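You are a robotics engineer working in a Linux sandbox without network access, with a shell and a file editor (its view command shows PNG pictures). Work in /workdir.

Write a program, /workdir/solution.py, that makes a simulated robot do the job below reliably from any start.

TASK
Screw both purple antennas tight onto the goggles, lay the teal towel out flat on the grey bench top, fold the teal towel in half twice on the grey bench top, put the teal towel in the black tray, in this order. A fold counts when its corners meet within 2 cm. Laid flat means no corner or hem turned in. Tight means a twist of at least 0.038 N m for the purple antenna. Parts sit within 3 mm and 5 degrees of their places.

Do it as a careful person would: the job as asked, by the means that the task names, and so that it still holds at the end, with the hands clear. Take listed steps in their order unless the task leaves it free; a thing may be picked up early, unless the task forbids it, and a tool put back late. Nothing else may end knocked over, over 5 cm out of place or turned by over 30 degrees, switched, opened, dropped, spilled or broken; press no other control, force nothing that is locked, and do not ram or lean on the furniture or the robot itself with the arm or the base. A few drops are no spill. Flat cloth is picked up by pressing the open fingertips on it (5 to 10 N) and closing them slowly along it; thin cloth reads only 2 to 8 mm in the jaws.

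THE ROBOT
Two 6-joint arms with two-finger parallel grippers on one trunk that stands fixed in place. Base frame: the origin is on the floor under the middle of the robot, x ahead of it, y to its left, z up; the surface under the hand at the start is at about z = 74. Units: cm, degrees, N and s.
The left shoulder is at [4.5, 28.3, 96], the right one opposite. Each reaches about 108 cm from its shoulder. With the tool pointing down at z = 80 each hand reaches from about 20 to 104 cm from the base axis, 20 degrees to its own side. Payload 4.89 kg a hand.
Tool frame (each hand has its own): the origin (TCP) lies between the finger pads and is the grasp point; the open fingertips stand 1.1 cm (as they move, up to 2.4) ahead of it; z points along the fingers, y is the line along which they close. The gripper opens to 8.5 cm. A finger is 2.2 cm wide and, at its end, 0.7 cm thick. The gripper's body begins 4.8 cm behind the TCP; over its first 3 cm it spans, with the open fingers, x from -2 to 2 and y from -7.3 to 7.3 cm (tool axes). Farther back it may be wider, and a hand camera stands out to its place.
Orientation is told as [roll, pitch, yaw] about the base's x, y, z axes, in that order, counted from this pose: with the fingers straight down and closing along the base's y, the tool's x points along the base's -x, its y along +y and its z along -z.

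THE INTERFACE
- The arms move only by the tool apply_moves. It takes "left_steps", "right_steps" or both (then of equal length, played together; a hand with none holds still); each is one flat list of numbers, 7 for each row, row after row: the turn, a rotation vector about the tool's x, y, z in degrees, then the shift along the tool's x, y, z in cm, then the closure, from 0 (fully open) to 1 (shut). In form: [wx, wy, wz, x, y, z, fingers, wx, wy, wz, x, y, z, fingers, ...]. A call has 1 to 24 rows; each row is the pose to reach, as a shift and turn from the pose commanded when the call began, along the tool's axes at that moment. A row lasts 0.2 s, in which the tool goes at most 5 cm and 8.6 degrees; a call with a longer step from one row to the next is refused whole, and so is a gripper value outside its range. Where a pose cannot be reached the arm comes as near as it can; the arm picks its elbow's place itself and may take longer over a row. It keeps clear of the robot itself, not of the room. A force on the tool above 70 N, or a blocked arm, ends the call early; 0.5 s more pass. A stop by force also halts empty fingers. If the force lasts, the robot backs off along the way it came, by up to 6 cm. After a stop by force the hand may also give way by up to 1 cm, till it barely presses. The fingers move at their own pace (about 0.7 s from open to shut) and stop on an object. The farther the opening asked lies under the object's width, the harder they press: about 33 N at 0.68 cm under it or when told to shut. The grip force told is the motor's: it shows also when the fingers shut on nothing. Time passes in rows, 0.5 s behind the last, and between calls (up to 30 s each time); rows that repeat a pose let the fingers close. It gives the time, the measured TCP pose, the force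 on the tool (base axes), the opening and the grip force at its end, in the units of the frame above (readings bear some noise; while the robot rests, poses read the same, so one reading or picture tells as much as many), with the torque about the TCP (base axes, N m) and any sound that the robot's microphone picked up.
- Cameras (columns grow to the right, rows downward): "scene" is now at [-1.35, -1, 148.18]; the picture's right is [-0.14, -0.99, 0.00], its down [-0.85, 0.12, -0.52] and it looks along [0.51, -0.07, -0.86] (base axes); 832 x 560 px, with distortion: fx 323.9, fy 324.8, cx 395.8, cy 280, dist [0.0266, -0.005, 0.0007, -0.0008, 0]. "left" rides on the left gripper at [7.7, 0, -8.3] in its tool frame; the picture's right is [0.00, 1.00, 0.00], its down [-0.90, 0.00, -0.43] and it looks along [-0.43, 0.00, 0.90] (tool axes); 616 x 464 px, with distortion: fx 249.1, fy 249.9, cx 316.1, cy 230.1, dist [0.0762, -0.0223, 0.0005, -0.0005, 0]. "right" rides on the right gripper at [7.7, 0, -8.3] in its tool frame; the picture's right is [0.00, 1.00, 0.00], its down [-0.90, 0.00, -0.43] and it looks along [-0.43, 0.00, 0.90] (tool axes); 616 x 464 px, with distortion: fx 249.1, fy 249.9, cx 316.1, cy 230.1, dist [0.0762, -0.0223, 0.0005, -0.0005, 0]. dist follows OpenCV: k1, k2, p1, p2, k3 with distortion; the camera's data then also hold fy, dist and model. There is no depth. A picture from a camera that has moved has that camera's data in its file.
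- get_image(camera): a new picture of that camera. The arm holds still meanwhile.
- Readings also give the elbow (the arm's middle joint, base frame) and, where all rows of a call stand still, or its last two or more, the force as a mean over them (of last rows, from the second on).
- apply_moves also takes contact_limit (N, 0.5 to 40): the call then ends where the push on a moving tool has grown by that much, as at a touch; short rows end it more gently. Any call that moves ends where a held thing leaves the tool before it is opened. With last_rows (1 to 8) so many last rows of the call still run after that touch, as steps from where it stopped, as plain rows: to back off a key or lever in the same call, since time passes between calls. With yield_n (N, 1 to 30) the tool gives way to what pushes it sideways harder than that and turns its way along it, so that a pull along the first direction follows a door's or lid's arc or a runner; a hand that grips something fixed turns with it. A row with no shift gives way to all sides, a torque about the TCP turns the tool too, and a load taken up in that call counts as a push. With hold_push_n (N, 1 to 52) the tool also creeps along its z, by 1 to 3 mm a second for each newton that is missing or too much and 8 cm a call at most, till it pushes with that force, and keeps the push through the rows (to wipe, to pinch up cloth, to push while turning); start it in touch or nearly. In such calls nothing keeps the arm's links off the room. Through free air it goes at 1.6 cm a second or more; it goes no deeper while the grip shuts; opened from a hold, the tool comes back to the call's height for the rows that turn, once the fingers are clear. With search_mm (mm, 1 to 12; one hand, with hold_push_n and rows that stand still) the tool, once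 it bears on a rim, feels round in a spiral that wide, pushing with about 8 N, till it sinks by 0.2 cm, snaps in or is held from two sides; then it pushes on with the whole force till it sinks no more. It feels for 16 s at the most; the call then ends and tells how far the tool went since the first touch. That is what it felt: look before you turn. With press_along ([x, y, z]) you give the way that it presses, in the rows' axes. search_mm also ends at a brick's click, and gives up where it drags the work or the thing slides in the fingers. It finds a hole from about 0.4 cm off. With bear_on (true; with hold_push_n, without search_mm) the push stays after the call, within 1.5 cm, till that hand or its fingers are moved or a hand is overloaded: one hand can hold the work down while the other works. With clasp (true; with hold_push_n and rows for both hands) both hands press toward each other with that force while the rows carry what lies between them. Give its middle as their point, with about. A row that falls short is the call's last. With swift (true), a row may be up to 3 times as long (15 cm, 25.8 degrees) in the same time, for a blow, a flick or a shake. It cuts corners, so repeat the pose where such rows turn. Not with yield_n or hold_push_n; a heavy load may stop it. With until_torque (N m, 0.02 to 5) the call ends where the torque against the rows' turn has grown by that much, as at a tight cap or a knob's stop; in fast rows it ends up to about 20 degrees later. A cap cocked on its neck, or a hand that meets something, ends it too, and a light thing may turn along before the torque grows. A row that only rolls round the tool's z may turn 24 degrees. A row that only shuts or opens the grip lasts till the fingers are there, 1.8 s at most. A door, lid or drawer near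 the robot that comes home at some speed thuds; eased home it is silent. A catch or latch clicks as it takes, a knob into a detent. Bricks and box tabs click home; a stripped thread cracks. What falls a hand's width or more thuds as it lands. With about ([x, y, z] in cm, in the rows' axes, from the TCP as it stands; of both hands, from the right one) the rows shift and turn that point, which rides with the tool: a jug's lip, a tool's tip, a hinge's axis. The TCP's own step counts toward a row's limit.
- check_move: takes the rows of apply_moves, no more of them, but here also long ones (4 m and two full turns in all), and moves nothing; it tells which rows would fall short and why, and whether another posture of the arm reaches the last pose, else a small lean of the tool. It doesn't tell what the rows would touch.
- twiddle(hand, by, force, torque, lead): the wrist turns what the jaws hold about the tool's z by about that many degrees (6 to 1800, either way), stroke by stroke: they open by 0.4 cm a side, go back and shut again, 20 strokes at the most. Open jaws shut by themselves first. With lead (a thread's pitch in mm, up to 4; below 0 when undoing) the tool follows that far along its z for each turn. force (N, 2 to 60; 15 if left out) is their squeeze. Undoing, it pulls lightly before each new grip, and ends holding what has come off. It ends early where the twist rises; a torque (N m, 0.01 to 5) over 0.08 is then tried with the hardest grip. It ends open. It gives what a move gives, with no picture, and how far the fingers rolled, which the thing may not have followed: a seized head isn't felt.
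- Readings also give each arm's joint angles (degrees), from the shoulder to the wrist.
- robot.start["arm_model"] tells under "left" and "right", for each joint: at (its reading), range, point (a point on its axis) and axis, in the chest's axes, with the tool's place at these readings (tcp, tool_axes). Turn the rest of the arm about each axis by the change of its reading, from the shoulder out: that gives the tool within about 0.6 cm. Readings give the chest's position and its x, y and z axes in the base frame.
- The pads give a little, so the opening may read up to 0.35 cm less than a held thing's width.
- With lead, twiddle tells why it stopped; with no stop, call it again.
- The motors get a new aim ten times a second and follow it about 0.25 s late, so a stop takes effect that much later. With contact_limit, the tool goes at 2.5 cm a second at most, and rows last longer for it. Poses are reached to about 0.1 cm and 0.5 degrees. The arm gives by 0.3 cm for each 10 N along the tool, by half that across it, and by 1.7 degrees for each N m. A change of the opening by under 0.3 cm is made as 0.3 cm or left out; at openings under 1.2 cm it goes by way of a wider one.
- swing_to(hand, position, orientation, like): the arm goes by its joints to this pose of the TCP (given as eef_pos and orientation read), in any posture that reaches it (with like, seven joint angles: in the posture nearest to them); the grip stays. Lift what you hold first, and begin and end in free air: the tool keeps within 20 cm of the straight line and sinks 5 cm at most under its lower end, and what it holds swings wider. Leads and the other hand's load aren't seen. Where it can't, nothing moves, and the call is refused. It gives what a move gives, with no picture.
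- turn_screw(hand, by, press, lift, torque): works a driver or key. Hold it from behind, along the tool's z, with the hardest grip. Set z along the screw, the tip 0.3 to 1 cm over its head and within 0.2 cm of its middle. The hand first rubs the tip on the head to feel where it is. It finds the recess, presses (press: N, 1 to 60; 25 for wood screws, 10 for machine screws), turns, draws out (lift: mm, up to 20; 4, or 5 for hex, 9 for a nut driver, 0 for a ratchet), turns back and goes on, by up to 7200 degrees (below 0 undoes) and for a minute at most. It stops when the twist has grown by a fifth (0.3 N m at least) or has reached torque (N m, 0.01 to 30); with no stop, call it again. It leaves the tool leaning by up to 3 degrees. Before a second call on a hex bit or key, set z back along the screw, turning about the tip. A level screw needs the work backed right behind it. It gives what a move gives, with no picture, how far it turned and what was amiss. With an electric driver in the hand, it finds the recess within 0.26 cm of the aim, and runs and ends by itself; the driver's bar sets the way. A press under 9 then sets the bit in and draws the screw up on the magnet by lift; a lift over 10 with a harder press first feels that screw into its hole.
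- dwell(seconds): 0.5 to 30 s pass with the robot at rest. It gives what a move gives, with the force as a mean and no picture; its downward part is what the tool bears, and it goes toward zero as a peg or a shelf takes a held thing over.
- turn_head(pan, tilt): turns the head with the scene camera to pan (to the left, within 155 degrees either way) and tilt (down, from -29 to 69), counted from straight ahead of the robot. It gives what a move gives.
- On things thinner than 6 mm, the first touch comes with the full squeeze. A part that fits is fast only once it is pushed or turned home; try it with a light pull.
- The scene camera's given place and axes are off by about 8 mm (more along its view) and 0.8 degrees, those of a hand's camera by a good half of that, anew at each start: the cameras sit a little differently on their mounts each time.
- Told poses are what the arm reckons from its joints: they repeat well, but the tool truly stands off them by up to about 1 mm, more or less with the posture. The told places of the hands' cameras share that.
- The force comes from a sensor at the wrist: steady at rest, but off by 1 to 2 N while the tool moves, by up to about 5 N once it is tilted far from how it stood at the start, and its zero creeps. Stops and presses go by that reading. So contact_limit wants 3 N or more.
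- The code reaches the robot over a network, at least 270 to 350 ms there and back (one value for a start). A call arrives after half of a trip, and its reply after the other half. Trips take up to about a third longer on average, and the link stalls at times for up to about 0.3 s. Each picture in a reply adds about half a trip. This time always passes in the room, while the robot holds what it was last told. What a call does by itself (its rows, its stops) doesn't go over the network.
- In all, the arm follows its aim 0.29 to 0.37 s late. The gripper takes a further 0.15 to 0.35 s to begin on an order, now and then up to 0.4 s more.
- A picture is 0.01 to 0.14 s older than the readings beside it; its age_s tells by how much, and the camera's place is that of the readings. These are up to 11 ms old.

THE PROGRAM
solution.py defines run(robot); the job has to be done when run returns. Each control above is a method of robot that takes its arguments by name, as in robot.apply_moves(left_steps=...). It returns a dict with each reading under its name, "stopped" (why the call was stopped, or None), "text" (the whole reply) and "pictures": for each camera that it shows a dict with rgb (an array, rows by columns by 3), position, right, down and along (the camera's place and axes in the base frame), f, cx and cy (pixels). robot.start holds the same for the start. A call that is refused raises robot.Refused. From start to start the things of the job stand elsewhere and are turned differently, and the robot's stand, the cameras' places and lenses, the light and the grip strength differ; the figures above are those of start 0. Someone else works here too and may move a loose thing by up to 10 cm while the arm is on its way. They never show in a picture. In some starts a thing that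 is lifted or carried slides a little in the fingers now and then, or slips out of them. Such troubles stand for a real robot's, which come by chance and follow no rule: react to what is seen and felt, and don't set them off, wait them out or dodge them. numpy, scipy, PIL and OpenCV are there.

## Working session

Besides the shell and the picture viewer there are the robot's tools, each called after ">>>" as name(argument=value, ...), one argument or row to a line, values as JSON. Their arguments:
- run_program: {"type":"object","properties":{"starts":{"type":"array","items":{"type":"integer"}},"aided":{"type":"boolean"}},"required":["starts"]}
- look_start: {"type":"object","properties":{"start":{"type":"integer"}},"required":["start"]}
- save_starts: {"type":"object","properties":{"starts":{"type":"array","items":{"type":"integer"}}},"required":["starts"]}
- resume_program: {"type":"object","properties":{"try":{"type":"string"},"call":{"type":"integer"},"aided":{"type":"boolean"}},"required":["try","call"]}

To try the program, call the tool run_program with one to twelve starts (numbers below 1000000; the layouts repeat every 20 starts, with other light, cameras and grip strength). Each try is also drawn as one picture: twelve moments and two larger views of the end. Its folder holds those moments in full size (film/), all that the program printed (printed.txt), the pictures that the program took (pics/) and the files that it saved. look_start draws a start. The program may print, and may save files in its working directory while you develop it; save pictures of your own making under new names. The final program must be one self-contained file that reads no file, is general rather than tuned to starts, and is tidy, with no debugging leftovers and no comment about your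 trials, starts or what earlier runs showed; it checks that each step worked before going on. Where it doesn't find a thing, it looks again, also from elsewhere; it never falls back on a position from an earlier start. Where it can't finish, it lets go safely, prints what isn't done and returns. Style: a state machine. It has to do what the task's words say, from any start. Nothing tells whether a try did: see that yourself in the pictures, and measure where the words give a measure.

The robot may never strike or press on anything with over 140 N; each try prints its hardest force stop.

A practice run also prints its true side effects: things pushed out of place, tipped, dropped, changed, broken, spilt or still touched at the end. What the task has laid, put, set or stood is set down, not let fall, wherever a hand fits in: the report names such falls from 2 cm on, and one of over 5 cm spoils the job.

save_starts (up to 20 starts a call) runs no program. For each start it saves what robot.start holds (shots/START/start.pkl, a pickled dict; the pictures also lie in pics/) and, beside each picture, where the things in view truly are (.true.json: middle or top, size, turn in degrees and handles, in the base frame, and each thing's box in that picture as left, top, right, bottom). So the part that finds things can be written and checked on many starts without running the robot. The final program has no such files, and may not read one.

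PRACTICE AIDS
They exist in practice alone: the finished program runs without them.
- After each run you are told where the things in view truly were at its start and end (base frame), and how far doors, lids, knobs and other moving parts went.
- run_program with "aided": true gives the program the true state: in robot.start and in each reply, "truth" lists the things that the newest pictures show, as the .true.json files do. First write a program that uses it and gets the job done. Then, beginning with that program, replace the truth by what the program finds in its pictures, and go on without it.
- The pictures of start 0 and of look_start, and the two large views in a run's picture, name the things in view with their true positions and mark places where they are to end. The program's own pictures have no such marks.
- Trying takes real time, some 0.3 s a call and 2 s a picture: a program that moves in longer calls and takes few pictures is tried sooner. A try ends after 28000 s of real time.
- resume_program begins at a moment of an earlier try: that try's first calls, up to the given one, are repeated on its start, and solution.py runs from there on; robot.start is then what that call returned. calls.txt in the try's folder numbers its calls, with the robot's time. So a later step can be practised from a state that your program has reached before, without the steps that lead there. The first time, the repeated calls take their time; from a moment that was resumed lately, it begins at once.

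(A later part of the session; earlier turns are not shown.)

>>> run_program(
  starts=[3,10,11,13,15,16,17,9,1,0,7,6],
  aided=true,
)

```text
start 3: the program ran to its end; ended at 226 s after 103 calls; force stops 1, the hardest at 70 N; side effects: none; picture: runs/043_start3/film.png
truly, at the start (base frame, cm): video goggles middle [45.1, -24.2, 76.6], turned 64.0 degrees; purple antenna middle [64.5, -30.9, 74.8], turned -63.0 degrees; purple antenna middle [68.3, -25.8, 74.8], turned 150.0 degrees; teal towel middle [61.2, -1.1, 76.6], its own corners [[60.4, 1.2, 74.3], [52.7, -9.6, 74.7], [68.4, -9.6, 74.8], [55.0, 10.9, 76.0]], 23% lying open; grey bench top top [64.9, 16.0, 74.0], turned -90.0 degrees; black tray top [48.9, -51.8, 74.4], turned -90.0 degrees; antenna holder middle [58.9, -29.0, 74.9], turned -90.0 degrees; black tray middle [48.9, -51.8, 75.7], turned -90.0 degrees
truly, at the end (base frame, cm): video goggles middle [45.1, -24.2, 76.6], turned 64.0 degrees; purple antenna middle [64.5, -30.9, 74.8], turned -63.0 degrees; purple antenna middle [68.3, -25.8, 74.8], turned 150.0 degrees; teal towel middle [40.6, -4.7, 76.4], its own corners [[36.8, -14.6, 74.3], [49.1, -3.5, 74.5], [38.4, 4.8, 74.3], [49.8, -4.7, 74.3]], 23% lying open; black tray top [48.9, -51.8, 74.4], turned -90.0 degrees; black tray middle [48.9, -51.8, 75.7], turned -90.0 degrees; antenna holder middle [58.9, -29.0, 74.9], turned -90.0 degrees
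setback 0 a corner of the towel is not where it wa

start 10: the program ran to its end; ended at 307 s after 145 calls; force stops 0; side effects: none; picture: runs/043_start10/film.png
truly, at the start (base frame, cm): video goggles middle [47.6, -18.3, 76.6], turned -73.0 degrees; purple antenna middle [70.5, -28.8, 74.8], turned 92.0 degrees; purple antenna middle [62.9, -32.0, 74.8], turned -2.0 degrees; teal towel middle [59.3, 8.0, 76.6], its own corners [[56.9, 11.1, 74.3], [52.6, -2.2, 74.7], [64.9, 13.5, 74.4], [52.4, 19.3, 74.3]], 25% lying open; grey bench top top [69.9, 21.0, 74.0], turned -90.0 degrees; black tray top [53.9, -46.8, 74.4], turned -90.0 degrees; antenna holder middle [63.9, -24.0, 74.9], turned -90.0 degrees; black tray middle [53.9, -46.8, 75.7], turned -90.0 degrees
truly, at the end (base frame, cm): video goggles middle [47.6, -18.3, 76.6], turned -73.0 degrees; purple antenna middle [70.5, -28.8, 74.8], turned 92.0 degrees; purple antenna middle [62.9, -32.0, 74.8], turned -2.0 degrees; teal towel middle [49.3, -43.5, 76.1], its own corners [[40.0, -36.4, 74.9], [40.0, -37.6, 75.2], [40.0, -37.1, 74.7], [40.0, -36.4, 77.4]], 22% lying open; grey bench top top [69.9, 21.0, 74.0], turned -90.0 degrees; black tray top [53.9, -46.8, 74.4], turned -90.0 degrees; black tray middle [53.9, -46.8, 75.7], turned -90.0 degrees; antenna holder middle [63.9, -24.0, 74.9], turned -90.0 degrees; folded orange t-shirt middle [54.4, 83.2, 77.1], turned -89.0 degrees
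done 1

start 11: the program ran to its end; ended at 285 s after 140 calls; force stops 1, the hardest at 70 N; side effects: pit towel is still touched; picture: runs/043_start11/film.png
truly, at the start (base frame, cm): video goggles middle [46.4, -28.5, 76.6], turned -39.0 degrees; purple antenna middle [67.4, -41.8, 74.8], turned 39.0 degrees; purple antenna middle [60.3, -33.3, 74.8], turned 178.0 degrees; teal towel middle [56.3, -2.4, 76.4], its own corners [[55.4, 1.5, 74.3], [49.9, -11.6, 74.5], [63.7, -10.6, 77.6], [49.2, 11.2, 74.3]], 25% lying open; grey bench top top [69.9, 11.0, 74.0], turned -90.0 degrees; black tray top [53.9, -56.8, 74.4], turned -90.0 degrees; antenna holder middle [63.9, -34.0, 74.9], turned -90.0 degrees; black tray middle [53.9, -56.8, 75.7], turned -90.0 degrees
truly, at the end (base frame, cm): video goggles middle [46.4, -28.5, 76.6], turned -39.0 degrees; purple antenna middle [67.4, -41.8, 74.8], turned 39.0 degrees; purple antenna middle [60.3, -33.3, 74.8], turned 178.0 degrees; teal towel middle [53.1, -57.3, 75.7], its own corners [[55.2, -62.2, 75.8], [42.1, -50.6, 75.6], [42.1, -49.5, 75.5], [41.7, -51.6, 75.6]], 26% lying open; grey bench top top [69.9, 11.0, 74.0], turned -90.0 degrees; black tray middle [53.9, -56.8, 75.7], turned -90.0 degrees; antenna holder middle [63.9, -34.0, 74.9], turned -90.0 degrees; folded orange t-shirt middle [54.4, 73.2, 77.1], turned -89.0 degrees; folded orange t-shirt middle [55.2, 73.7, 75.0], turned -91.0 degrees
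setback 2 the fingers found no footing

start 13: the program ran to its end; ended at 359 s after 170 calls; force stops 1, the hardest at 70 N; side effects: none; picture: runs/043_start13/film.png
truly, at the start (base frame, cm): video goggles middle [43.9, -18.8, 76.6], turned 122.0 degrees; purple antenna middle [66.5, -29.8, 74.8], turned 18.0 degrees; purple antenna middle [67.0, -21.3, 74.8], turned 93.0 degrees; teal towel middle [55.8, 8.0, 76.5], its own corners [[54.5, 11.2, 74.3], [48.4, -1.1, 74.6], [63.2, -0.5, 75.5], [49.0, 21.0, 74.3]], 25% lying open; grey bench top top [64.9, 21.0, 74.0], turned -90.0 degrees; black tray top [48.9, -46.8, 74.4], turned -90.0 degrees; antenna holder middle [58.9, -24.0, 74.9], turned -90.0 degrees; black tray middle [48.9, -46.8, 75.7], turned -90.0 degrees
truly, at the end (base frame, cm): video goggles middle [43.9, -18.8, 76.6], turned 122.0 degrees; purple antenna middle [66.5, -29.8, 74.8], turned 18.0 degrees; purple antenna middle [67.0, -21.3, 74.8], turned 93.0 degrees; teal towel middle [45.1, -45.5, 76.2], its own corners [[35.0, -39.2, 74.9], [44.1, -47.6, 74.6], [38.5, -36.4, 74.7], [34.9, -38.9, 75.4]], 23% lying open; grey bench top top [64.9, 21.0, 74.0], turned -90.0 degrees; black tray top [48.9, -46.8, 74.4], turned -90.0 degrees; black tray middle [48.9, -46.8, 75.7], turned -90.0 degrees; antenna holder middle [58.9, -24.0, 74.9], turned -90.0 degrees; folded orange t-shirt middle [49.4, 83.2, 77.1], turned -89.0 degrees
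done 3

start 15: the program ran to its end; ended at 377 s after 172 calls; force stops 0; side effects: none; picture: runs/043_start15/film.png
truly, at the start (base frame, cm): video goggles middle [31.9, -14.1, 76.6], turned 59.0 degrees; purple antenna middle [37.7, -31.7, 74.8], turned -1.0 degrees; purple antenna middle [30.6, -32.5, 74.8], turned 91.0 degrees; teal towel middle [50.1, 7.8, 76.4], its own corners [[48.9, 10.1, 74.3], [41.2, -0.4, 74.9], [56.9, -1.1, 77.0], [43.2, 17.7, 74.3]], 25% lying open; grey bench top top [54.9, 21.0, 74.0], turned -90.0 degrees; black tray top [38.9, -46.8, 74.4], turned -90.0 degrees; antenna holder middle [48.9, -24.0, 74.9], turned -90.0 degrees; black tray middle [38.9, -46.8, 75.7], turned -90.0 degrees
truly, at the end (base frame, cm): video goggles middle [31.9, -14.1, 76.6], turned 59.0 degrees; purple antenna middle [37.7, -31.7, 74.8], turned -1.0 degrees; purple antenna middle [30.6, -32.5, 74.8], turned 91.0 degrees; teal towel middle [63.5, 30.5, 75.6], its own corners [[58.0, 27.7, 76.5], [53.5, 37.3, 75.0], [53.1, 36.1, 75.4], [53.6, 36.3, 75.9]], 23% lying open; grey bench top top [54.9, 21.0, 74.0], turned -90.0 degrees; black tray top [38.9, -46.8, 74.4], turned -90.0 degrees; folded orange t-shirt middle [40.2, 83.7, 75.0], turned -91.0 degrees
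setback 2 a move was stopped: the arm fell short

start 16: the program ran to its end; ended at 288 s after 141 calls; force stops 1, the hardest at 70 N; side effects: none; picture: runs/043_start16/film.png
truly, at the start (base frame, cm): video goggles middle [39.0, -25.7, 76.6], turned 105.0 degrees; purple antenna middle [56.0, -24.4, 74.8], turned -120.0 degrees; purple antenna middle [48.7, -41.6, 74.8], turned 94.0 degrees; teal towel middle [45.8, -9.3, 76.7], its own corners [[45.2, -7.4, 74.3], [36.9, -17.2, 74.8], [54.7, -9.9, 76.0], [40.6, 4.2, 74.3]], 23% lying open; grey bench top top [59.9, 11.0, 74.0], turned -90.0 degrees; black tray top [43.9, -56.8, 74.4], turned -90.0 degrees; black tray middle [43.9, -56.8, 75.7], turned -90.0 degrees; antenna holder middle [53.9, -34.0, 74.9], turned -90.0 degrees
truly, at the end (base frame, cm): video goggles middle [39.0, -25.7, 76.6], turned 105.0 degrees; purple antenna middle [56.0, -24.4, 74.8], turned -120.0 degrees; purple antenna middle [48.7, -41.6, 74.8], turned 94.0 degrees; teal towel middle [39.0, -52.9, 76.2], its own corners [[29.6, -45.9, 77.8], [29.6, -46.6, 75.2], [29.8, -46.1, 74.7], [31.2, -45.7, 78.0]], 21% lying open; grey bench top top [59.9, 11.0, 74.0], turned -90.0 degrees; black tray middle [43.6, -56.5, 75.7], turned -90.0 degrees; antenna holder middle [53.9, -34.0, 74.9], turned -90.0 degrees; folded orange t-shirt middle [44.3, 73.2, 77.1], turned -89.0 degrees; folded orange t-shirt middle [45.2, 73.7, 75.0], turned -91.0 degrees
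done 5

start 17: the program ran to its end; ended at 332 s after 159 calls; force stops 2, the hardest at 70 N; side effects: pit towel is still touched; picture: runs/043_start17/film.png
truly, at the start (base frame, cm): video goggles middle [35.4, -25.6, 76.6], turned 1.0 degrees; purple antenna middle [46.6, -14.6, 74.8], turned 60.0 degrees; purple antenna middle [57.6, -21.0, 74.8], turned 7.0 degrees; teal towel middle [53.0, -1.1, 76.6], its own corners [[52.4, 1.2, 74.3], [44.0, -9.0, 74.7], [60.8, -0.2, 75.3], [49.3, 14.2, 74.3]], 25% lying open; grey bench top top [59.9, 21.0, 74.0], turned -90.0 degrees; black tray top [43.9, -46.8, 74.4], turned -90.0 degrees; antenna holder middle [53.9, -24.0, 74.9], turned -90.0 degrees; black tray middle [43.9, -46.8, 75.7], turned -90.0 degrees
truly, at the end (base frame, cm): video goggles middle [35.4, -25.6, 76.6], turned 1.0 degrees; purple antenna middle [46.6, -14.6, 74.8], turned 61.0 degrees; purple antenna middle [57.6, -21.0, 74.8], turned 7.0 degrees; teal towel middle [45.0, -49.0, 76.5], its own corners [[40.5, -58.0, 77.7], [33.7, -43.0, 75.8], [34.9, -36.4, 74.7], [35.4, -40.5, 74.5]], 29% lying open; grey bench top top [59.9, 21.0, 74.0], turned -90.0 degrees; black tray middle [43.9, -46.8, 75.7], turned -90.0 degrees; antenna holder middle [53.9, -24.0, 74.9], turned -90.0 degrees; folded orange t-shirt middle [44.3, 83.2, 77.1], turned -89.0 degrees; folded orange t-shirt middle [45.2, 83.7, 75.0], turned -91.0 degrees
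setback 2 the fingers found no footing

start 9: the program ran to its end; ended at 435 s after 208 calls; force stops 0; side effects: none; picture: runs/043_start9/film.png
truly, at the start (base frame, cm): video goggles middle [41.3, -12.8, 76.6], turned 125.0 degrees; purple antenna middle [65.5, -11.7, 74.8], turned -101.0 degrees; purple antenna middle [65.2, -23.1, 74.8], turned -47.0 degrees; teal towel middle [59.8, 7.8, 76.5], its own corners [[59.6, 10.8, 74.3], [50.8, 0.2, 74.6], [67.2, 10.9, 75.0], [56.1, 22.1, 74.3]], 24% lying open; grey bench top top [64.9, 26.0, 74.0], turned -90.0 degrees; black tray top [48.9, -41.8, 74.4], turned -90.0 degrees; antenna holder middle [58.9, -19.0, 74.9], turned -90.0 degrees; black tray middle [48.9, -41.8, 75.7], turned -90.0 degrees
truly, at the end (base frame, cm): video goggles middle [41.3, -12.8, 76.6], turned 125.0 degrees; purple antenna middle [65.5, -11.7, 74.8], turned -101.0 degrees; purple antenna middle [65.2, -23.1, 74.8], turned -47.0 degrees; teal towel middle [43.3, -38.5, 76.3], its own corners [[34.9, -34.4, 75.2], [35.3, -31.4, 74.9], [35.0, -32.1, 74.7], [34.5, -32.6, 77.9]], 21% lying open; grey bench top top [64.9, 26.0, 74.0], turned -90.0 degrees; black tray top [48.9, -41.8, 74.4], turned -90.0 degrees; black tray middle [48.9, -41.8, 75.7], turned -90.0 degrees; antenna holder middle [58.9, -19.0, 74.9], turned -90.0 degrees
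done 7

start 1: the program ran to its end; ended at 317 s after 148 calls; force stops 1, the hardest at 70 N; side effects: none; picture: runs/043_start1/film.png
truly, at the start (base frame, cm): video goggles middle [41.7, -35.2, 76.6], turned 88.0 degrees; purple antenna middle [50.4, -43.4, 74.8], turned 168.0 degrees; purple antenna middle [33.3, -27.5, 74.8], turned -95.0 degrees; teal towel middle [51.1, -10.5, 76.5], its own corners [[49.5, -8.0, 74.3], [43.7, -19.6, 74.9], [57.8, -6.9, 74.3], [43.0, 0.7, 74.3]], 24% lying open; grey bench top top [59.9, 11.0, 74.0], turned -90.0 degrees; black tray top [43.9, -56.8, 74.4], turned -90.0 degrees; antenna holder middle [53.9, -34.0, 74.9], turned -90.0 degrees; black tray middle [43.9, -56.8, 75.7], turned -90.0 degrees
truly, at the end (base frame, cm): video goggles middle [41.7, -35.2, 76.6], turned 88.0 degrees; purple antenna middle [50.4, -43.4, 74.8], turned 168.0 degrees; purple antenna middle [33.3, -27.5, 74.8], turned -95.0 degrees; teal towel middle [60.8, 29.0, 75.5], its own corners [[51.8, 35.8, 75.9], [52.1, 36.3, 74.6], [52.2, 36.4, 75.2], [52.9, 36.4, 75.6]], 25% lying open; grey bench top top [59.9, 11.0, 74.0], turned -90.0 degrees; black tray top [43.9, -56.8, 74.4], turned -90.0 degrees; folded orange t-shirt middle [44.3, 73.2, 77.1], turned -89.0 degrees; folded orange t-shirt middle [45.2, 73.7, 75.0], turned -91.0 degrees
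setback 2 a move was stopped: the arm fell short

start 0: the program ran to its end; ended at 400 s after 191 calls; force stops 0; side effects: none; picture: runs/043_start0/film.png
truly, at the start (base frame, cm): video goggles middle [31.5, -10.3, 76.6], turned 123.0 degrees; purple antenna middle [56.8, -22.8, 74.8], turned 45.0 degrees; purple antenna middle [51.7, -28.4, 74.8], turned 152.0 degrees; teal towel middle [47.5, 4.2, 76.1], its own corners [[45.8, 6.1, 74.3], [38.9, -5.5, 74.7], [64.9, 5.4, 74.3], [40.1, 15.3, 75.2]], 32% lying open; grey bench top top [54.9, 26.0, 74.0], turned -90.0 degrees; black tray top [38.9, -41.8, 74.4], turned -90.0 degrees; antenna holder middle [48.9, -19.0, 74.9], turned -90.0 degrees; black tray middle [38.9, -41.8, 75.7], turned -90.0 degrees
truly, at the end (base frame, cm): video goggles middle [31.5, -10.3, 76.6], turned 123.0 degrees; purple antenna middle [56.8, -22.8, 74.8], turned 45.0 degrees; purple antenna middle [51.7, -28.4, 74.8], turned 152.0 degrees; teal towel middle [60.5, 29.1, 75.3], its own corners [[51.0, 36.7, 76.6], [50.7, 35.9, 74.4], [50.6, 35.9, 75.3], [50.4, 36.8, 75.4]], 27% lying open; grey bench top top [54.9, 26.0, 74.0], turned -90.0 degrees; black tray top [38.9, -41.8, 74.4], turned -90.0 degrees
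setback 2 a move was stopped: the arm fell short

start 7: the program ran to its end; ended at 301 s after 145 calls; force stops 0; side effects: none; picture: runs/043_start7/film.png
truly, at the start (base frame, cm): video goggles middle [40.3, -16.4, 76.6], turned -66.0 degrees; purple antenna middle [61.2, -15.4, 74.8], turned -148.0 degrees; purple antenna middle [63.6, -30.1, 74.8], turned 36.0 degrees; teal towel middle [56.4, -2.0, 76.4], its own corners [[54.9, 0.9, 74.3], [48.9, -10.9, 75.0], [63.9, -0.2, 74.3], [48.6, 9.6, 74.3]], 24% lying open; grey bench top top [64.9, 21.0, 74.0], turned -90.0 degrees; black tray top [48.9, -46.8, 74.4], turned -90.0 degrees; antenna holder middle [58.9, -24.0, 74.9], turned -90.0 degrees; black tray middle [48.9, -46.8, 75.7], turned -90.0 degrees
truly, at the end (base frame, cm): video goggles middle [40.3, -16.4, 76.6], turned -66.0 degrees; purple antenna middle [61.2, -15.4, 74.8], turned -148.0 degrees; purple antenna middle [63.6, -30.1, 74.8], turned 36.0 degrees; teal towel middle [44.5, -43.8, 75.7], its own corners [[35.0, -38.3, 76.6], [35.0, -36.4, 76.9], [35.3, -36.4, 76.1], [35.0, -38.6, 77.1]], 24% lying open; grey bench top top [64.9, 21.0, 74.0], turned -90.0 degrees; black tray top [48.9, -46.8, 74.4], turned -90.0 degrees; black tray middle [48.9, -46.8, 75.7], turned -90.0 degrees; antenna holder middle [58.9, -24.0, 74.9], turned -90.0 degrees; folded orange t-shirt middle [49.4, 83.2, 77.1], turned -89.0 degrees
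solution.py:958: RuntimeWarning: invalid value encountered in arccos
  lean = np.degrees(np.arccos(-axes[RIGHT][2, 2])); log("  lean %.0f" % lean, tip.round(1))
done 10

start 6: the program ran to its end; ended at 451 s after 216 calls; force stops 2, the hardest at 70 N; side effects: none; picture: runs/043_start6/film.png
truly, at the start (base frame, cm): video goggles middle [35.1, -13.2, 76.6], turned -1.0 degrees; purple antenna middle [56.4, -17.9, 74.8], turned -121.0 degrees; purple antenna middle [54.5, -13.9, 74.8], turned -132.0 degrees; teal towel middle [47.1, 2.4, 76.3], its own corners [[46.2, 4.3, 74.3], [39.3, -5.7, 74.6], [57.4, -4.8, 77.1], [40.4, 15.1, 74.3]], 24% lying open; grey bench top top [54.9, 26.0, 74.0], turned -90.0 degrees; black tray top [38.9, -41.8, 74.4], turned -90.0 degrees; antenna holder middle [48.9, -19.0, 74.9], turned -90.0 degrees; black tray middle [38.9, -41.8, 75.7], turned -90.0 degrees
truly, at the end (base frame, cm): video goggles middle [35.1, -13.2, 76.6], turned -1.0 degrees; purple antenna middle [56.4, -17.9, 74.8], turned -121.0 degrees; purple antenna middle [54.5, -13.9, 74.8], turned -132.0 degrees; teal towel middle [62.0, 28.6, 75.4], its own corners [[53.1, 36.3, 78.5], [51.3, 33.2, 74.7], [51.7, 33.7, 75.2], [53.7, 38.1, 74.3]], 27% lying open; grey bench top top [54.9, 26.0, 74.0], turned -90.0 degrees; black tray top [38.9, -41.8, 74.4], turned -90.0 degrees
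setback 2 a move was stopped: the arm fell short
```

```bash
cd /workdir; for s in 3 10 11 13 15 16 17 9 1 0 7 6; do echo "== $s"; grep -E "^(START|LAID|FOLD2|SLID|SGRIP|STOWED|NOOK|PAT|JIG|SETB|  lean|   F)" runs/043_start$s/log.txt | sed -E 's/ \(0\.[0-9]+, [0-9.]+\) F.*//' | cut -c1-130; done
```

```text
== 3
SETBACK a move was stopped: stopped in row 23 (left hand): the held thing left the tool; the commanded pose is now the measured on
SETBACK a corner of the towel is not where it was t 225.2 [46.14, 3.5, 87.08] [0.0, 0.1, 2.9] F [0.6, -0.3, -0.3] w 6.79 gf 0.1  t
== 10
START C(0.5 -0.3 0.4) D(0.8 -0.8 1.0) B(-28.4 0.7 0.9) A(-29.3 -0.7 0.4) max 30.0
LAID C(-0.1 -0.0 0.4) D(0.6 -0.1 1.0) B(0.2 0.5 2.8) A(-0.3 1.1 4.9) max 1.5
FOLD2 C(-0.1 -0.0 0.4) D(0.6 -0.1 1.0) B(2.7 1.7 0.6) A(2.6 0.8 3.2) max 3.4
  lean 5 [50.6 34. ]
SLID C(-2.4 0.6 0.5) D(-2.0 0.4 1.0) B(1.3 1.7 0.3) A(1.1 1.5 1.4) max 3.9
   F [-1.8  2.3  5.1]
SGRIP C(-1.0 2.8 2.4) D(-0.7 2.4 3.3) B(1.8 2.7 4.2) A(1.0 1.6 5.8) max 2.8
STOWED C(-1.8 1.0 3.0) D(-2.0 1.0 4.0) B(-0.2 2.0 5.7) A(-1.8 1.5 7.3) max 2.0
NOOK C(-4.1 2.8 0.7) D(-4.7 2.4 1.2) B(-2.5 4.1 1.7) A(-3.5 2.7 4.1) max 2.7
PAT C(-4.2 2.5 0.7) D(-4.6 2.2 1.2) B(-2.6 3.5 1.0) A(-3.2 2.4 2.9) max 2.4
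JIG C(-0.8 0.0 0.7) D(-1.3 -0.0 1.2) B(-0.1 0.1 0.9) A(-0.1 0.1 3.4) max 1.2
== 11
START C(0.2 -0.2 0.5) D(-0.2 -0.3 1.1) B(-29.2 0.5 0.9) A(-29.4 -0.3 0.3) max 29.6
LAID C(0.9 1.4 0.5) D(0.6 0.7 0.9) B(-11.3 13.7 1.4) A(0.7 1.4 3.7) max 17.6
FOLD2 C(0.9 1.4 0.6) D(0.6 0.7 0.9) B(-11.3 13.7 1.4) A(-0.7 -0.5 0.5) max 17.7
  lean 0 [50.6 33.4]
SLID C(0.8 1.2 0.6) D(0.3 0.6 0.9) B(-11.3 13.8 1.4) A(-1.1 -0.6 0.3) max 17.6
   F [-2.6  2.7  5.5]
SGRIP C(-0.4 0.4 3.9) D(-1.1 0.7 3.9) B(-11.2 13.7 1.4) A(-0.7 0.7 4.7) max 17.1
STOWED C(-0.6 -0.2 4.3) D(-1.1 0.3 4.1) B(-12.1 12.4 1.8) A(-1.0 0.5 4.9) max 17.0
NOOK C(-3.0 2.3 1.5) D(-4.3 2.6 2.7) B(-15.4 15.8 1.8) A(-4.9 2.6 3.5) max 18.3
SETBACK the fingers found no footing t 284.5 [41.97, 49.84, 104.01] [0.3, 0.0, 0.2] F [0.5, -0.8, 0.5] w 8.46 gf 0.0  t 284.5 [45.
== 13
START C(0.3 -0.5 0.4) D(-0.2 -1.0 1.2) B(-29.0 -1.4 0.7) A(-29.2 -0.7 0.3) max 29.4
LAID C(-0.2 0.5 0.3) D(-0.1 0.2 0.9) B(-0.7 1.1 3.6) A(-16.5 10.3 2.0) max 19.2
FOLD2 C(-0.2 0.5 0.5) D(-0.1 0.2 1.1) B(0.3 0.3 1.6) A(-16.5 10.3 2.0) max 19.5
  lean 0 [50.6 29.4]
SLID C(-1.8 0.8 0.4) D(-1.6 0.6 1.0) B(0.9 2.4 0.5) A(-16.7 10.6 2.0) max 19.4
   F [-4.   2.   5.3]
SGRIP C(-1.7 1.2 4.0) D(-1.8 1.5 4.7) B(0.3 2.3 3.7) A(-16.7 11.0 1.1) max 19.1
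STOWED C(-1.6 0.5 4.2) D(-2.0 1.2 4.8) B(0.5 1.6 4.3) A(-9.6 10.8 0.6) max 13.6
NOOK C(-3.5 4.0 1.0) D(-3.4 4.2 1.8) B(-0.5 7.7 0.7) A(-11.8 15.1 0.6) max 13.9
PAT C(-3.5 3.9 1.0) D(-3.3 4.2 1.5) B(0.4 6.2 0.7) A(-11.8 15.1 0.6) max 15.1
JIG C(-2.9 0.3 0.9) D(-2.6 0.2 1.4) B(0.2 3.6 0.7) A(-10.5 10.1 0.6) max 12.7
== 15
START C(2.4 1.1 1.1) D(0.6 -0.5 2.3) B(-28.0 -0.6 0.8) A(-26.6 -0.8 0.3) max 30.4
LAID C(0.5 -1.8 0.6) D(-0.8 -2.0 1.0) B(-0.3 -0.3 1.6) A(-8.2 4.2 2.5) max 10.6
FOLD2 C(0.4 -1.8 1.0) D(-0.8 -2.0 1.4) B(-0.5 -1.5 1.9) A(-8.2 4.3 2.5) max 10.6
  lean 15 [53.5 37.1]
SETBACK a move was stopped: the arm fell short t 376.0 [41.96, 50.1, 103.96] [-0.2, -0.3, -0.1] F [-0.3, -0.6, 0.2] w 8.48 gf 0.1 
== 16
START C(0.1 -0.5 0.7) D(-0.5 -0.4 1.2) B(-29.1 0.1 1.1) A(-29.6 -0.6 0.3) max 29.6
LAID C(-0.2 0.4 0.5) D(-0.1 0.6 1.0) B(-1.0 1.1 2.9) A(-2.6 2.5 3.1) max 3.3
FOLD2 C(-0.2 0.4 0.6) D(-0.2 0.6 1.1) B(-0.1 0.9 2.0) A(-0.2 2.1 4.0) max 1.7
  lean 0 [52. 29.]
SLID C(-1.7 0.8 0.4) D(-0.9 1.0 0.9) B(-0.9 1.3 1.8) A(-1.0 2.6 3.5) max 1.9
   F [-4.3  1.7  5.2]
SGRIP C(-1.3 1.6 3.8) D(-1.0 1.9 4.2) B(-1.7 1.4 5.1) A(-2.2 2.1 7.6) max 1.1
STOWED C(-1.3 1.5 4.0) D(-0.9 1.9 4.1) B(-2.3 1.6 5.0) A(-3.6 3.1 6.5) max 3.0
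NOOK C(-3.8 5.4 1.1) D(-4.6 5.1 1.6) B(-5.6 5.3 4.7) A(-6.7 6.7 5.8) max 3.2
PAT C(-3.9 5.1 0.8) D(-5.1 4.5 1.3) B(-5.4 5.1 3.3) A(-5.3 6.8 4.0) max 2.3
JIG C(0.2 -0.1 0.7) D(-0.3 -0.3 1.2) B(0.4 -0.3 3.8) A(0.6 1.3 4.0) max 1.8
== 17
START C(0.2 -0.3 0.3) D(-0.0 -0.3 0.9) B(-27.6 -0.8 2.4) A(-29.5 -0.2 0.4) max 29.7
LAID C(-0.4 0.3 0.3) D(-0.5 0.3 0.9) B(-0.8 0.9 3.1) A(-2.6 2.3 4.2) max 3.0
FOLD2 C(-0.3 0.5 0.3) D(-0.4 0.5 0.9) B(2.0 0.5 0.3) A(1.1 1.7 2.3) max 2.4
  lean 5 [49.7 35.6]
SLID C(-1.7 1.2 0.3) D(-1.7 1.1 0.9) B(1.9 0.5 0.3) A(0.8 1.8 2.1) max 3.6
   F [-3.1  2.1  4.3]
SGRIP C(0.4 2.8 1.2) D(0.1 3.5 3.1) B(1.8 2.0 0.6) A(0.9 3.2 4.9) max 2.3
STOWED C(-19.5 7.4 3.5) D(-2.0 1.6 1.8) B(0.4 -1.1 1.2) A(-2.2 2.1 3.7) max 21.6
NOOK C(-21.0 11.9 3.7) D(-4.1 5.7 0.7) B(0.2 5.0 0.7) A(-6.6 4.3 2.6) max 22.3
SETBACK the fingers found no footing t 331.0 [42.02, 49.96, 104.04] [0.1, 0.2, -0.2] F [0.1, -0.1, 0.4] w 8.51 gf 0.0  t 331.0 [37
== 9
SETBACK a move was stopped: stopped in row 10 (left hand): the held thing left the tool; the commanded pose is now the measured on
START C(-0.0 -0.5 0.3) D(0.4 -0.1 0.9) B(-28.1 -0.5 0.9) A(-29.6 -0.3 0.3) max 30.0
LAID C(-0.6 0.1 0.3) D(0.0 0.5 0.9) B(-0.8 0.7 2.5) A(-1.7 1.5 3.9) max 2.0
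FOLD2 C(-0.5 0.3 0.3) D(0.1 0.7 0.8) B(-1.3 -0.0 2.2) A(-1.1 0.9 3.5) max 1.5
  lean 0 [51.4 29.9]
SLID C(-2.3 0.7 0.3) D(-1.0 1.0 0.8) B(-3.3 0.1 1.5) A(-3.5 1.1 2.6) max 2.4
   F [-1.   2.1  4. ]
SGRIP C(-2.4 1.9 4.1) D(-0.9 2.1 4.2) B(-2.0 1.7 5.2) A(-2.1 2.3 7.4) max 1.5
STOWED C(-2.0 1.8 4.0) D(-0.8 2.4 4.6) B(-2.2 2.0 5.1) A(-2.9 3.3 7.0) max 2.3
NOOK C(-4.0 5.5 2.3) D(-3.4 5.4 2.7) B(-5.9 4.6 3.2) A(-5.1 6.1 4.7) max 2.6
PAT C(-3.9 5.5 0.7) D(-2.8 5.8 1.0) B(-6.2 4.7 1.1) A(-4.6 6.3 2.4) max 3.5
JIG C(-0.8 0.2 0.7) D(-0.1 0.4 0.9) B(-3.1 0.4 1.2) A(-1.3 -0.2 3.9) max 3.0
== 1
START C(0.5 -0.1 0.9) D(0.4 -0.2 1.7) B(-28.2 -0.7 1.4) A(-29.1 -0.5 0.3) max 29.6
LAID C(1.1 1.0 0.3) D(1.3 1.1 0.8) B(1.1 1.3 1.2) A(0.7 1.4 1.8) max 0.8
FOLD2 C(1.0 1.0 0.6) D(1.1 1.1 1.2) B(1.2 1.8 1.6) A(0.5 0.7 1.9) max 1.3
  lean 10 [52.  36.4]
SETBACK a move was stopped: the arm fell short t 316.2 [42.04, 50.19, 103.97] [-0.3, 0.2, -0.1] F [0.1, -0.4, -0.2] w 8.51 gf 0.0 
== 0
START C(0.4 -0.0 0.9) D(0.1 -0.1 2.6) B(-28.4 -0.2 1.0) A(-29.3 -0.0 0.3) max 29.6
LAID C(-0.4 0.3 0.5) D(-0.4 0.2 1.2) B(-1.1 0.9 2.7) A(-1.9 1.6 3.8) max 2.1
FOLD2 C(-0.4 0.3 0.4) D(-0.4 0.2 1.3) B(0.5 -0.0 1.4) A(0.4 0.6 2.6) max 0.9
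  lean 10 [50.8 36.8]
SETBACK a move was stopped: the arm fell short t 399.6 [41.94, 50.01, 104.0] [0.2, -0.1, -0.2] F [0.2, 0.0, -0.8] w 8.52 gf 0.0  t
== 7
START C(0.2 -0.3 0.4) D(0.3 -0.3 1.0) B(-28.7 -0.3 0.9) A(-29.5 -0.8 0.3) max 29.8
LAID C(-0.5 -0.3 0.4) D(-0.2 -0.3 0.9) B(-1.1 0.7 3.3) A(-1.0 1.0 3.7) max 1.5
FOLD2 C(-0.5 -0.3 0.3) D(-0.2 -0.3 0.9) B(-1.3 0.1 2.2) A(-0.5 -0.0 2.6) max 1.2
  lean nan [49.2 31.4]
SLID C(-1.1 -0.3 0.3) D(-0.5 -0.4 0.9) B(-1.5 0.1 2.2) A(-0.8 -0.1 2.6) max 1.2
   F [-3.3  2.7  5.8]
SGRIP C(-1.4 0.5 4.6) D(-0.9 0.6 5.1) B(-1.2 1.0 5.6) A(-1.6 1.0 7.3) max 0.8
STOWED C(-1.2 0.6 4.2) D(-0.8 1.1 5.0) B(-1.4 1.7 5.2) A(-2.4 2.5 6.6) max 2.2
NOOK C(-2.6 3.9 2.4) D(-2.7 3.7 3.0) B(-4.9 3.4 3.3) A(-5.2 3.7 4.7) max 2.5
PAT C(-2.4 3.8 1.9) D(-2.7 3.6 2.4) B(-4.9 3.3 2.3) A(-5.3 3.2 2.8) max 2.9
JIG C(-0.0 0.4 2.1) D(-0.1 0.1 2.9) B(-2.0 0.4 2.6) A(-2.3 0.4 3.1) max 2.2
== 6
START C(0.1 -0.2 1.0) D(0.4 0.2 1.9) B(-28.0 -0.8 1.5) A(-29.3 -0.1 0.3) max 29.7
LAID C(-0.8 -0.0 0.3) D(-0.3 0.4 0.6) B(-1.3 1.6 1.7) A(-1.7 1.9 4.7) max 2.1
FOLD2 C(-0.7 0.2 0.7) D(-0.2 0.6 1.2) B(4.2 2.5 0.3) A(2.4 2.0 4.5) max 5.5
  lean 15 [53.8 38. ]
SETBACK a move was stopped: the arm fell short t 450.2 [42.09, 50.02, 104.05] [0.1, 0.0, 0.1] F [1.0, -0.7, 0.1] w 8.52 gf 0.0  t 
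```

```bash
cd /workdir; for r in 042 043; do for s in 3 10 11 13 15 16 17 9 1 0 7 6; do echo "== $r $s"; grep -E "^(GRIP|FLIP|REGRIP|BACK|PQ left . 2 (\{|1.3)|   w)" runs/${r}_start$s/log.txt | sed -E 's/ \(0\.[0-9]+, [0-9.]+\) F.*//; s/\{.*\}//; s/ t [0-9.]+$//' | cut -c1-130; done; done | tail -150
```

```text
BACK C(-0.4 -0.1 0.4) D(0.2 0.1 1.2) B(-6.3 4.4 11.9) A(-6.7 4.9 13.4) max 8.4
== 042 11
== 042 13
PQ left 0 2  ang 90 w 0.71 along -0.8 lat -0.0 z -1.4
GRIP C(-2.0 -0.4 0.3) D(-0.5 0.1 0.9) B(-28.6 -0.3 3.5) A(-29.6 -0.5 1.7) max 29.1
FLIP C(-1.4 -0.2 0.4) D(-0.1 0.2 0.9) B(5.6 3.3 0.5) A(5.1 4.2 2.2) max 7.9
PQ left 0 2 1.3 ang 90 w 0.60 along 0.1 lat 0.0 z 0.7
REGRIP C(-1.4 -0.2 0.4) D(0.0 0.3 0.9) B(5.5 4.0 3.4) A(4.4 4.5 5.5) max 8.1
BACK C(-1.4 -0.2 0.4) D(0.0 0.3 0.9) B(-3.2 4.3 10.9) A(-4.3 5.2 13.1) max 6.5
== 042 15
PQ left 0 2  ang 90 w 0.69 along -1.2 lat 0.1 z -1.0
GRIP C(-1.2 -0.0 0.3) D(-0.4 0.2 0.8) B(-28.5 0.1 3.8) A(-29.1 -0.4 2.8) max 28.6
FLIP C(-1.0 0.1 0.3) D(-0.1 0.3 0.8) B(7.4 5.0 0.5) A(5.5 5.2 1.4) max 9.7
PQ left 0 2 1.3 ang 90 w 0.52 along 1.0 lat -0.0 z 0.4
REGRIP C(-1.0 0.1 0.3) D(-0.1 0.3 0.9) B(6.7 5.2 3.4) A(5.1 5.9 5.2) max 9.3
BACK C(-1.0 0.1 0.3) D(-0.1 0.3 0.9) B(-6.4 4.5 10.9) A(-7.8 5.6 12.8) max 9.3
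== 042 16
PQ left 0 2  ang 90 w 0.48 along -0.2 lat 0.0 z 0.1
GRIP C(-0.7 0.1 0.3) D(0.3 0.5 1.0) B(-27.8 0.3 5.0) A(-28.0 0.1 2.6) max 28.4
FLIP C(-0.6 0.2 0.3) D(0.4 0.6 1.0) B(5.8 3.2 0.8) A(5.5 3.9 1.6) max 7.2
PQ left 0 2 1.3 ang 90 w 0.77 along -0.1 lat -0.1 z -0.1
REGRIP C(-0.5 0.2 0.3) D(0.5 0.7 1.0) B(5.1 4.3 4.2) A(4.6 4.2 4.7) max 6.9
BACK C(-0.5 0.2 0.3) D(0.4 0.7 1.0) B(-6.4 4.7 11.8) A(-7.0 4.9 12.4) max 8.5
== 042 17
PQ left 0 2  ang 90 w 0.81 along -1.2 lat 0.2 z -1.7
GRIP C(-1.7 -0.6 0.3) D(-0.7 -0.9 0.8) B(-28.3 -0.6 3.2) A(-29.4 -0.9 2.7) max 28.7
FLIP C(-1.5 -0.4 0.3) D(-0.4 -0.8 0.8) B(6.3 4.2 1.2) A(5.1 5.0 2.4) max 9.0
PQ left 0 2 1.3 ang 90 w 0.64 along 0.2 lat 0.1 z 0.6
REGRIP C(-1.5 -0.4 0.3) D(-0.4 -0.7 0.8) B(6.0 4.0 3.5) A(4.5 4.8 5.3) max 8.7
BACK C(-1.5 -0.4 0.3) D(-0.4 -0.7 0.8) B(-2.9 4.0 11.2) A(-4.3 5.3 13.0) max 7.2
== 042 9
PQ left 0 2  ang 90 w 0.80 along -0.8 lat 0.0 z -1.6
GRIP C(-0.5 0.2 0.6) D(-0.0 0.3 1.3) B(-27.7 0.8 3.4) A(-28.5 0.2 2.6) max 28.4
FLIP C(-0.4 0.2 0.6) D(0.1 0.3 1.3) B(7.9 4.1 0.7) A(7.0 4.7 1.6) max 9.2
PQ left 0 2 1.3 ang 90 w 0.68 along -0.6 lat 0.1 z 0.0
REGRIP C(-0.3 0.3 0.6) D(0.2 0.4 1.3) B(7.7 4.3 2.7) A(6.9 4.7 5.1) max 8.9
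BACK C(-0.3 0.3 0.6) D(0.2 0.4 1.3) B(-2.8 4.1 9.9) A(-3.5 4.6 12.5) max 5.6
== 042 1
PQ left 0 2  ang 90 w 0.68 along -0.7 lat -0.1 z -1.6
GRIP C(-0.7 0.2 0.3) D(-0.1 0.5 0.7) B(-28.3 0.3 3.5) A(-28.8 -0.7 2.6) max 28.7
FLIP C(-0.2 0.4 0.3) D(0.4 0.6 0.7) B(6.2 3.4 0.7) A(5.8 4.1 1.8) max 7.1
PQ left 0 2 1.3 ang 90 w 0.44 along -0.6 lat -0.0 z -0.3
REGRIP C(-0.2 0.4 0.3) D(0.4 0.7 0.7) B(6.2 3.6 3.2) A(5.4 3.9 4.6) max 7.2
BACK C(-0.2 0.4 0.3) D(0.4 0.7 0.7) B(-5.9 4.1 10.6) A(-6.5 4.6 12.0) max 7.9
== 042 0
PQ left 0 2  ang 90 w 0.79 along -0.3 lat 0.2 z -1.9
GRIP C(-0.3 0.2 0.4) D(0.5 0.7 1.5) B(-27.2 0.3 3.0) A(-28.5 -0.4 2.7) max 29.0
FLIP C(0.0 0.4 0.5) D(0.8 1.0 1.5) B(7.3 4.7 0.9) A(6.6 4.4 1.7) max 8.5
PQ left 0 2 1.3 ang 90 w 0.40 along -0.4 lat 0.1 z 0.2
REGRIP C(0.1 0.4 0.4) D(0.9 1.0 1.4) B(7.0 4.8 3.6) A(6.3 5.2 5.0) max 8.2
BACK C(0.1 0.4 0.4) D(0.9 1.0 1.4) B(-6.0 4.2 11.2) A(-6.6 4.7 12.6) max 8.4
== 042 7
PQ left 0 2  ang 90 w 0.75 along -0.6 lat 0.1 z -0.7
GRIP C(-0.3 0.1 0.3) D(0.8 1.2 0.9) B(-27.7 0.3 4.4) A(-28.3 -0.3 2.5) max 29.1
FLIP C(-0.2 0.1 0.3) D(1.0 1.2 0.9) B(5.6 3.4 0.7) A(5.8 4.2 1.4) max 7.3
PQ left 0 2 1.3 ang 90 w 0.72 along -0.3 lat 0.0 z 0.2
REGRIP C(-0.2 0.1 0.3) D(1.0 1.2 0.8) B(5.1 4.0 4.0) A(4.6 4.5 4.9) max 6.7
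BACK C(-0.2 0.1 0.3) D(1.0 1.2 0.8) B(-3.4 4.4 11.7) A(-3.7 4.8 12.6) max 6.0
== 042 6
PQ left 0 2  ang 90 w 0.81 along -0.1 lat 0.2 z -1.4
GRIP C(-0.7 -0.0 0.4) D(0.9 0.7 1.8) B(-27.5 1.2 3.6) A(-28.7 -0.0 3.4) max 29.5
FLIP C(-0.5 -0.0 0.3) D(1.2 0.7 1.5) B(6.7 3.9 0.8) A(6.8 4.6 1.4) max 8.6
PQ left 0 2 1.3 ang 90 w 0.72 along -0.3 lat 0.1 z -0.3
REGRIP C(-0.5 0.1 0.3) D(1.3 0.7 1.4) B(6.3 4.4 3.8) A(5.9 4.8 4.5) max 8.0
BACK C(-0.5 0.1 0.3) D(1.2 0.7 1.4) B(-3.5 4.4 11.5) A(-3.6 4.9 12.2) max 6.4
== 043 3
== 043 10
PQ left 0 2  ang 90 w 0.60 along -0.2 lat 0.0 z -0.0
GRIP C(-0.3 -0.2 0.4) D(0.1 -0.4 0.9) B(-27.5 0.7 4.9) A(-28.4 -0.1 2.5) max 28.6
FLIP C(-0.1 -0.0 0.4) D(0.3 -0.3 1.0) B(5.3 4.1 0.6) A(4.9 3.5 1.5) max 6.8
PQ left 0 2 1.3 ang 90 w 0.65 along -0.3 lat 0.1 z 1.1
REGRIP C(-0.1 -0.0 0.4) D(0.6 -0.1 1.0) B(5.0 4.1 3.7) A(4.2 4.6 5.9) max 6.6
BACK C(-0.1 -0.0 0.4) D(0.6 -0.1 1.0) B(-3.0 4.2 11.3) A(-3.7 4.8 13.4) max 6.5
   w 1.35
== 043 11
PQ left 0 2  ang 90 w 0.59 along 1.5 lat -0.5 z 0.5
GRIP C(-0.4 -0.3 0.4) D(-0.6 -0.3 0.9) B(-26.9 2.3 5.6) A(-28.2 0.3 2.9) max 27.8
FLIP C(-0.3 -0.2 0.4) D(-0.5 -0.2 1.0) B(-11.3 13.8 1.4) A(3.8 3.9 1.6) max 18.1
PQ left 0 2 1.3 ang 90 w 0.47 along -1.6 lat 0.0 z -0.1
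REGRIP C(1.0 1.7 0.6) D(0.7 1.0 0.9) B(-11.3 13.8 1.4) A(3.7 4.3 4.9) max 17.8
BACK C(1.0 1.6 0.6) D(0.7 0.9 0.9) B(-11.3 13.7 1.4) A(-2.8 4.0 12.2) max 17.5
   w 0.9
== 043 13
PQ left 0 2  ang 90 w 0.64 along -1.4 lat 0.2 z -1.7
GRIP C(-0.7 0.1 0.6) D(-0.8 -0.1 1.2) B(-28.2 -0.9 3.2) A(-28.7 -0.5 1.7) max 28.0
FLIP C(-0.2 0.4 0.5) D(-0.3 0.2 1.1) B(7.4 3.9 0.7) A(5.0 6.8 0.9) max 8.6
PQ left 0 2 1.3 ang 90 w 0.56 along -0.9 lat -0.1 z -0.2
REGRIP C(-0.2 0.5 0.5) D(-0.2 0.3 1.1) B(6.9 4.3 4.6) A(4.7 7.2 4.3) max 8.5
BACK C(-0.2 0.5 0.5) D(-0.2 0.3 1.2) B(-3.4 4.5 12.2) A(-16.2 10.3 1.2) max 18.8
   w 1.12
== 043 15
PQ left 0 2  ang 90 w 0.84 along -1.1 lat -0.1 z -1.8
GRIP C(0.8 -1.4 1.2) D(-1.0 -1.4 3.0) B(-26.8 0.1 3.2) A(-26.1 0.2 2.8) max 27.7
FLIP C(0.5 -1.7 1.0) D(-0.3 -1.2 2.1) B(9.2 3.6 0.7) A(6.3 3.4 2.3) max 10.6
PQ left 0 2 1.3 ang 90 w 0.41 along -0.4 lat -0.0 z -2.3
REGRIP C(0.4 -1.7 1.2) D(-0.4 -1.3 2.3) B(8.3 4.3 2.6) A(5.2 4.2 6.3) max 10.4
BACK C(0.4 -1.7 1.2) D(-0.7 -1.4 2.4) B(-3.8 4.7 10.1) A(-7.9 5.0 2.5) max 10.6
== 043 16
PQ left 0 2  ang 90 w 0.43 along -0.7 lat 0.1 z -0.8
GRIP C(-0.8 0.2 0.6) D(-1.0 0.4 1.2) B(-28.1 0.2 4.3) A(-28.8 -0.3 2.9) max 28.0
FLIP C(-0.3 0.4 0.6) D(-0.4 0.5 1.2) B(6.5 4.2 0.7) A(5.3 5.8 1.1) max 7.8
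PQ left 0 2 1.3 ang 90 w 0.67 along 0.7 lat 0.0 z -0.3
REGRIP C(-0.2 0.5 0.6) D(-0.2 0.7 1.1) B(6.1 4.3 4.1) A(4.7 5.0 4.7) max 7.3
BACK C(-0.2 0.5 0.6) D(-0.2 0.7 1.1) B(-3.5 4.4 11.4) A(-4.9 5.6 12.0) max 7.0
   w 0.96
== 043 17
PQ left 0 2  ang 90 w 0.81 along -1.7 lat 0.2 z 0.1
GRIP C(-0.8 0.2 0.3) D(-0.8 0.3 0.9) B(-28.6 -0.1 5.1) A(-28.9 -0.0 2.7) max 28.0
FLIP C(-0.2 0.3 0.3) D(-0.2 0.4 0.9) B(8.0 3.3 0.5) A(6.7 4.1 1.2) max 8.8
PQ left 0 2 1.3 ang 90 w 0.76 along 1.0 lat 0.0 z 0.2
REGRIP C(-0.2 0.3 0.3) D(-0.2 0.4 0.9) B(7.9 3.8 4.5) A(6.0 4.7 5.1) max 8.9
BACK C(-0.2 0.4 0.3) D(-0.2 0.4 0.9) B(-3.3 4.2 12.1) A(-5.2 5.6 12.6) max 7.2
   w 0.95
== 043 9
PQ left 0 2  ang 90 w 0.68 along -0.8 lat -0.1 z -0.6
GRIP C(-0.9 0.1 0.3) D(-0.3 0.4 0.8) B(-28.3 0.6 4.3) A(-28.8 -0.0 2.7) max 28.6
FLIP C(-0.7 0.1 0.3) D(-0.1 0.6 0.8) B(6.2 3.8 0.8) A(5.3 5.0 1.6) max 7.8
PQ left 0 2 1.3 ang 90 w 0.64 along -0.2 lat -0.0 z -0.3
REGRIP C(-0.7 0.2 0.3) D(-0.1 0.6 0.8) B(5.7 3.7 3.7) A(4.7 4.3 4.7) max 7.2
BACK C(-0.7 0.2 0.3) D(-0.1 0.6 0.8) B(-3.1 4.0 11.0) A(-4.2 5.0 12.5) max 6.1
   w 1.04
== 043 1
PQ left 0 2  ang 90 w 0.68 along 0.4 lat 0.1 z -1.0
GRIP C(-0.1 0.2 0.7) D(0.1 0.3 1.3) B(-27.0 0.8 4.0) A(-27.9 0.1 2.7) max 28.0
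FLIP C(0.1 0.3 0.7) D(0.3 0.3 1.4) B(6.6 5.7 1.0) A(5.4 4.0 2.7) max 8.4
PQ left 0 2 1.3 ang 90 w 0.68 along -1.4 lat -0.1 z -2.1
REGRIP C(1.2 1.3 0.7) D(1.3 1.4 1.4) B(6.4 5.2 2.6) A(6.1 5.1 3.1) max 6.5
BACK C(1.0 1.1 0.7) D(1.3 1.2 1.4) B(-2.6 3.9 9.8) A(-3.0 4.0 10.3) max 5.1
== 043 0
PQ left 0 2  ang 90 w 0.79 along -1.1 lat 0.2 z -0.5
GRIP C(-0.5 0.3 0.6) D(-0.5 0.2 1.4) B(-28.0 0.5 4.5) A(-28.8 0.2 2.6) max 28.3
FLIP C(-0.4 0.3 0.6) D(-0.4 0.2 1.4) B(6.0 4.2 0.4) A(5.1 4.7 1.4) max 7.6
PQ left 0 2 1.3 ang 90 w 0.48 along 0.2 lat -0.1 z -0.0
REGRIP C(-0.4 0.3 0.6) D(-0.4 0.2 1.3) B(5.7 4.6 3.7) A(4.8 4.9 4.8) max 7.5
BACK C(-0.4 0.3 0.6) D(-0.4 0.2 1.4) B(-3.3 4.4 11.3) A(-4.2 5.0 12.4) max 6.2
== 043 7
PQ left 0 2  ang 90 w 0.72 along 0.2 lat 0.1 z -0.8
GRIP C(-0.6 -0.4 0.5) D(-0.4 -0.4 1.1) B(-27.3 0.7 4.2) A(-28.9 -0.6 2.8) max 28.6
FLIP C(-0.5 -0.3 0.4) D(-0.3 -0.3 0.9) B(4.5 4.6 0.7) A(4.3 4.3 1.8) max 7.0
PQ left 0 2 1.3 ang 90 w 0.85 along -0.6 lat 0.2 z -0.1
REGRIP C(-0.5 -0.3 0.4) D(-0.2 -0.3 0.9) B(3.7 5.1 4.4) A(3.8 5.4 4.7) max 7.2
BACK C(-0.5 -0.3 0.4) D(-0.2 -0.3 0.9) B(-3.6 4.6 11.9) A(-3.4 4.9 12.3) max 6.1
   w 0.95
== 043 6
PQ left 0 2  ang 90 w 0.63 along -0.5 lat 0.0 z -0.1
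GRIP C(-0.5 0.2 0.8) D(0.0 0.5 1.3) B(-27.6 0.6 4.9) A(-28.7 -0.3 2.6) max 28.7
FLIP C(-0.3 0.2 0.7) D(0.1 0.5 1.3) B(7.1 3.5 0.3) A(6.5 4.2 1.2) max 8.1
PQ left 0 2 1.3 ang 90 w 0.45 along 0.4 lat 0.0 z 0.8
REGRIP C(-0.3 0.2 0.7) D(0.1 0.6 1.3) B(6.1 3.9 2.7) A(5.6 4.2 5.7) max 7.4
BACK C(-0.3 0.2 0.8) D(0.1 0.6 1.4) B(-3.9 4.9 10.2) A(-4.3 5.3 13.2) max 6.5
```

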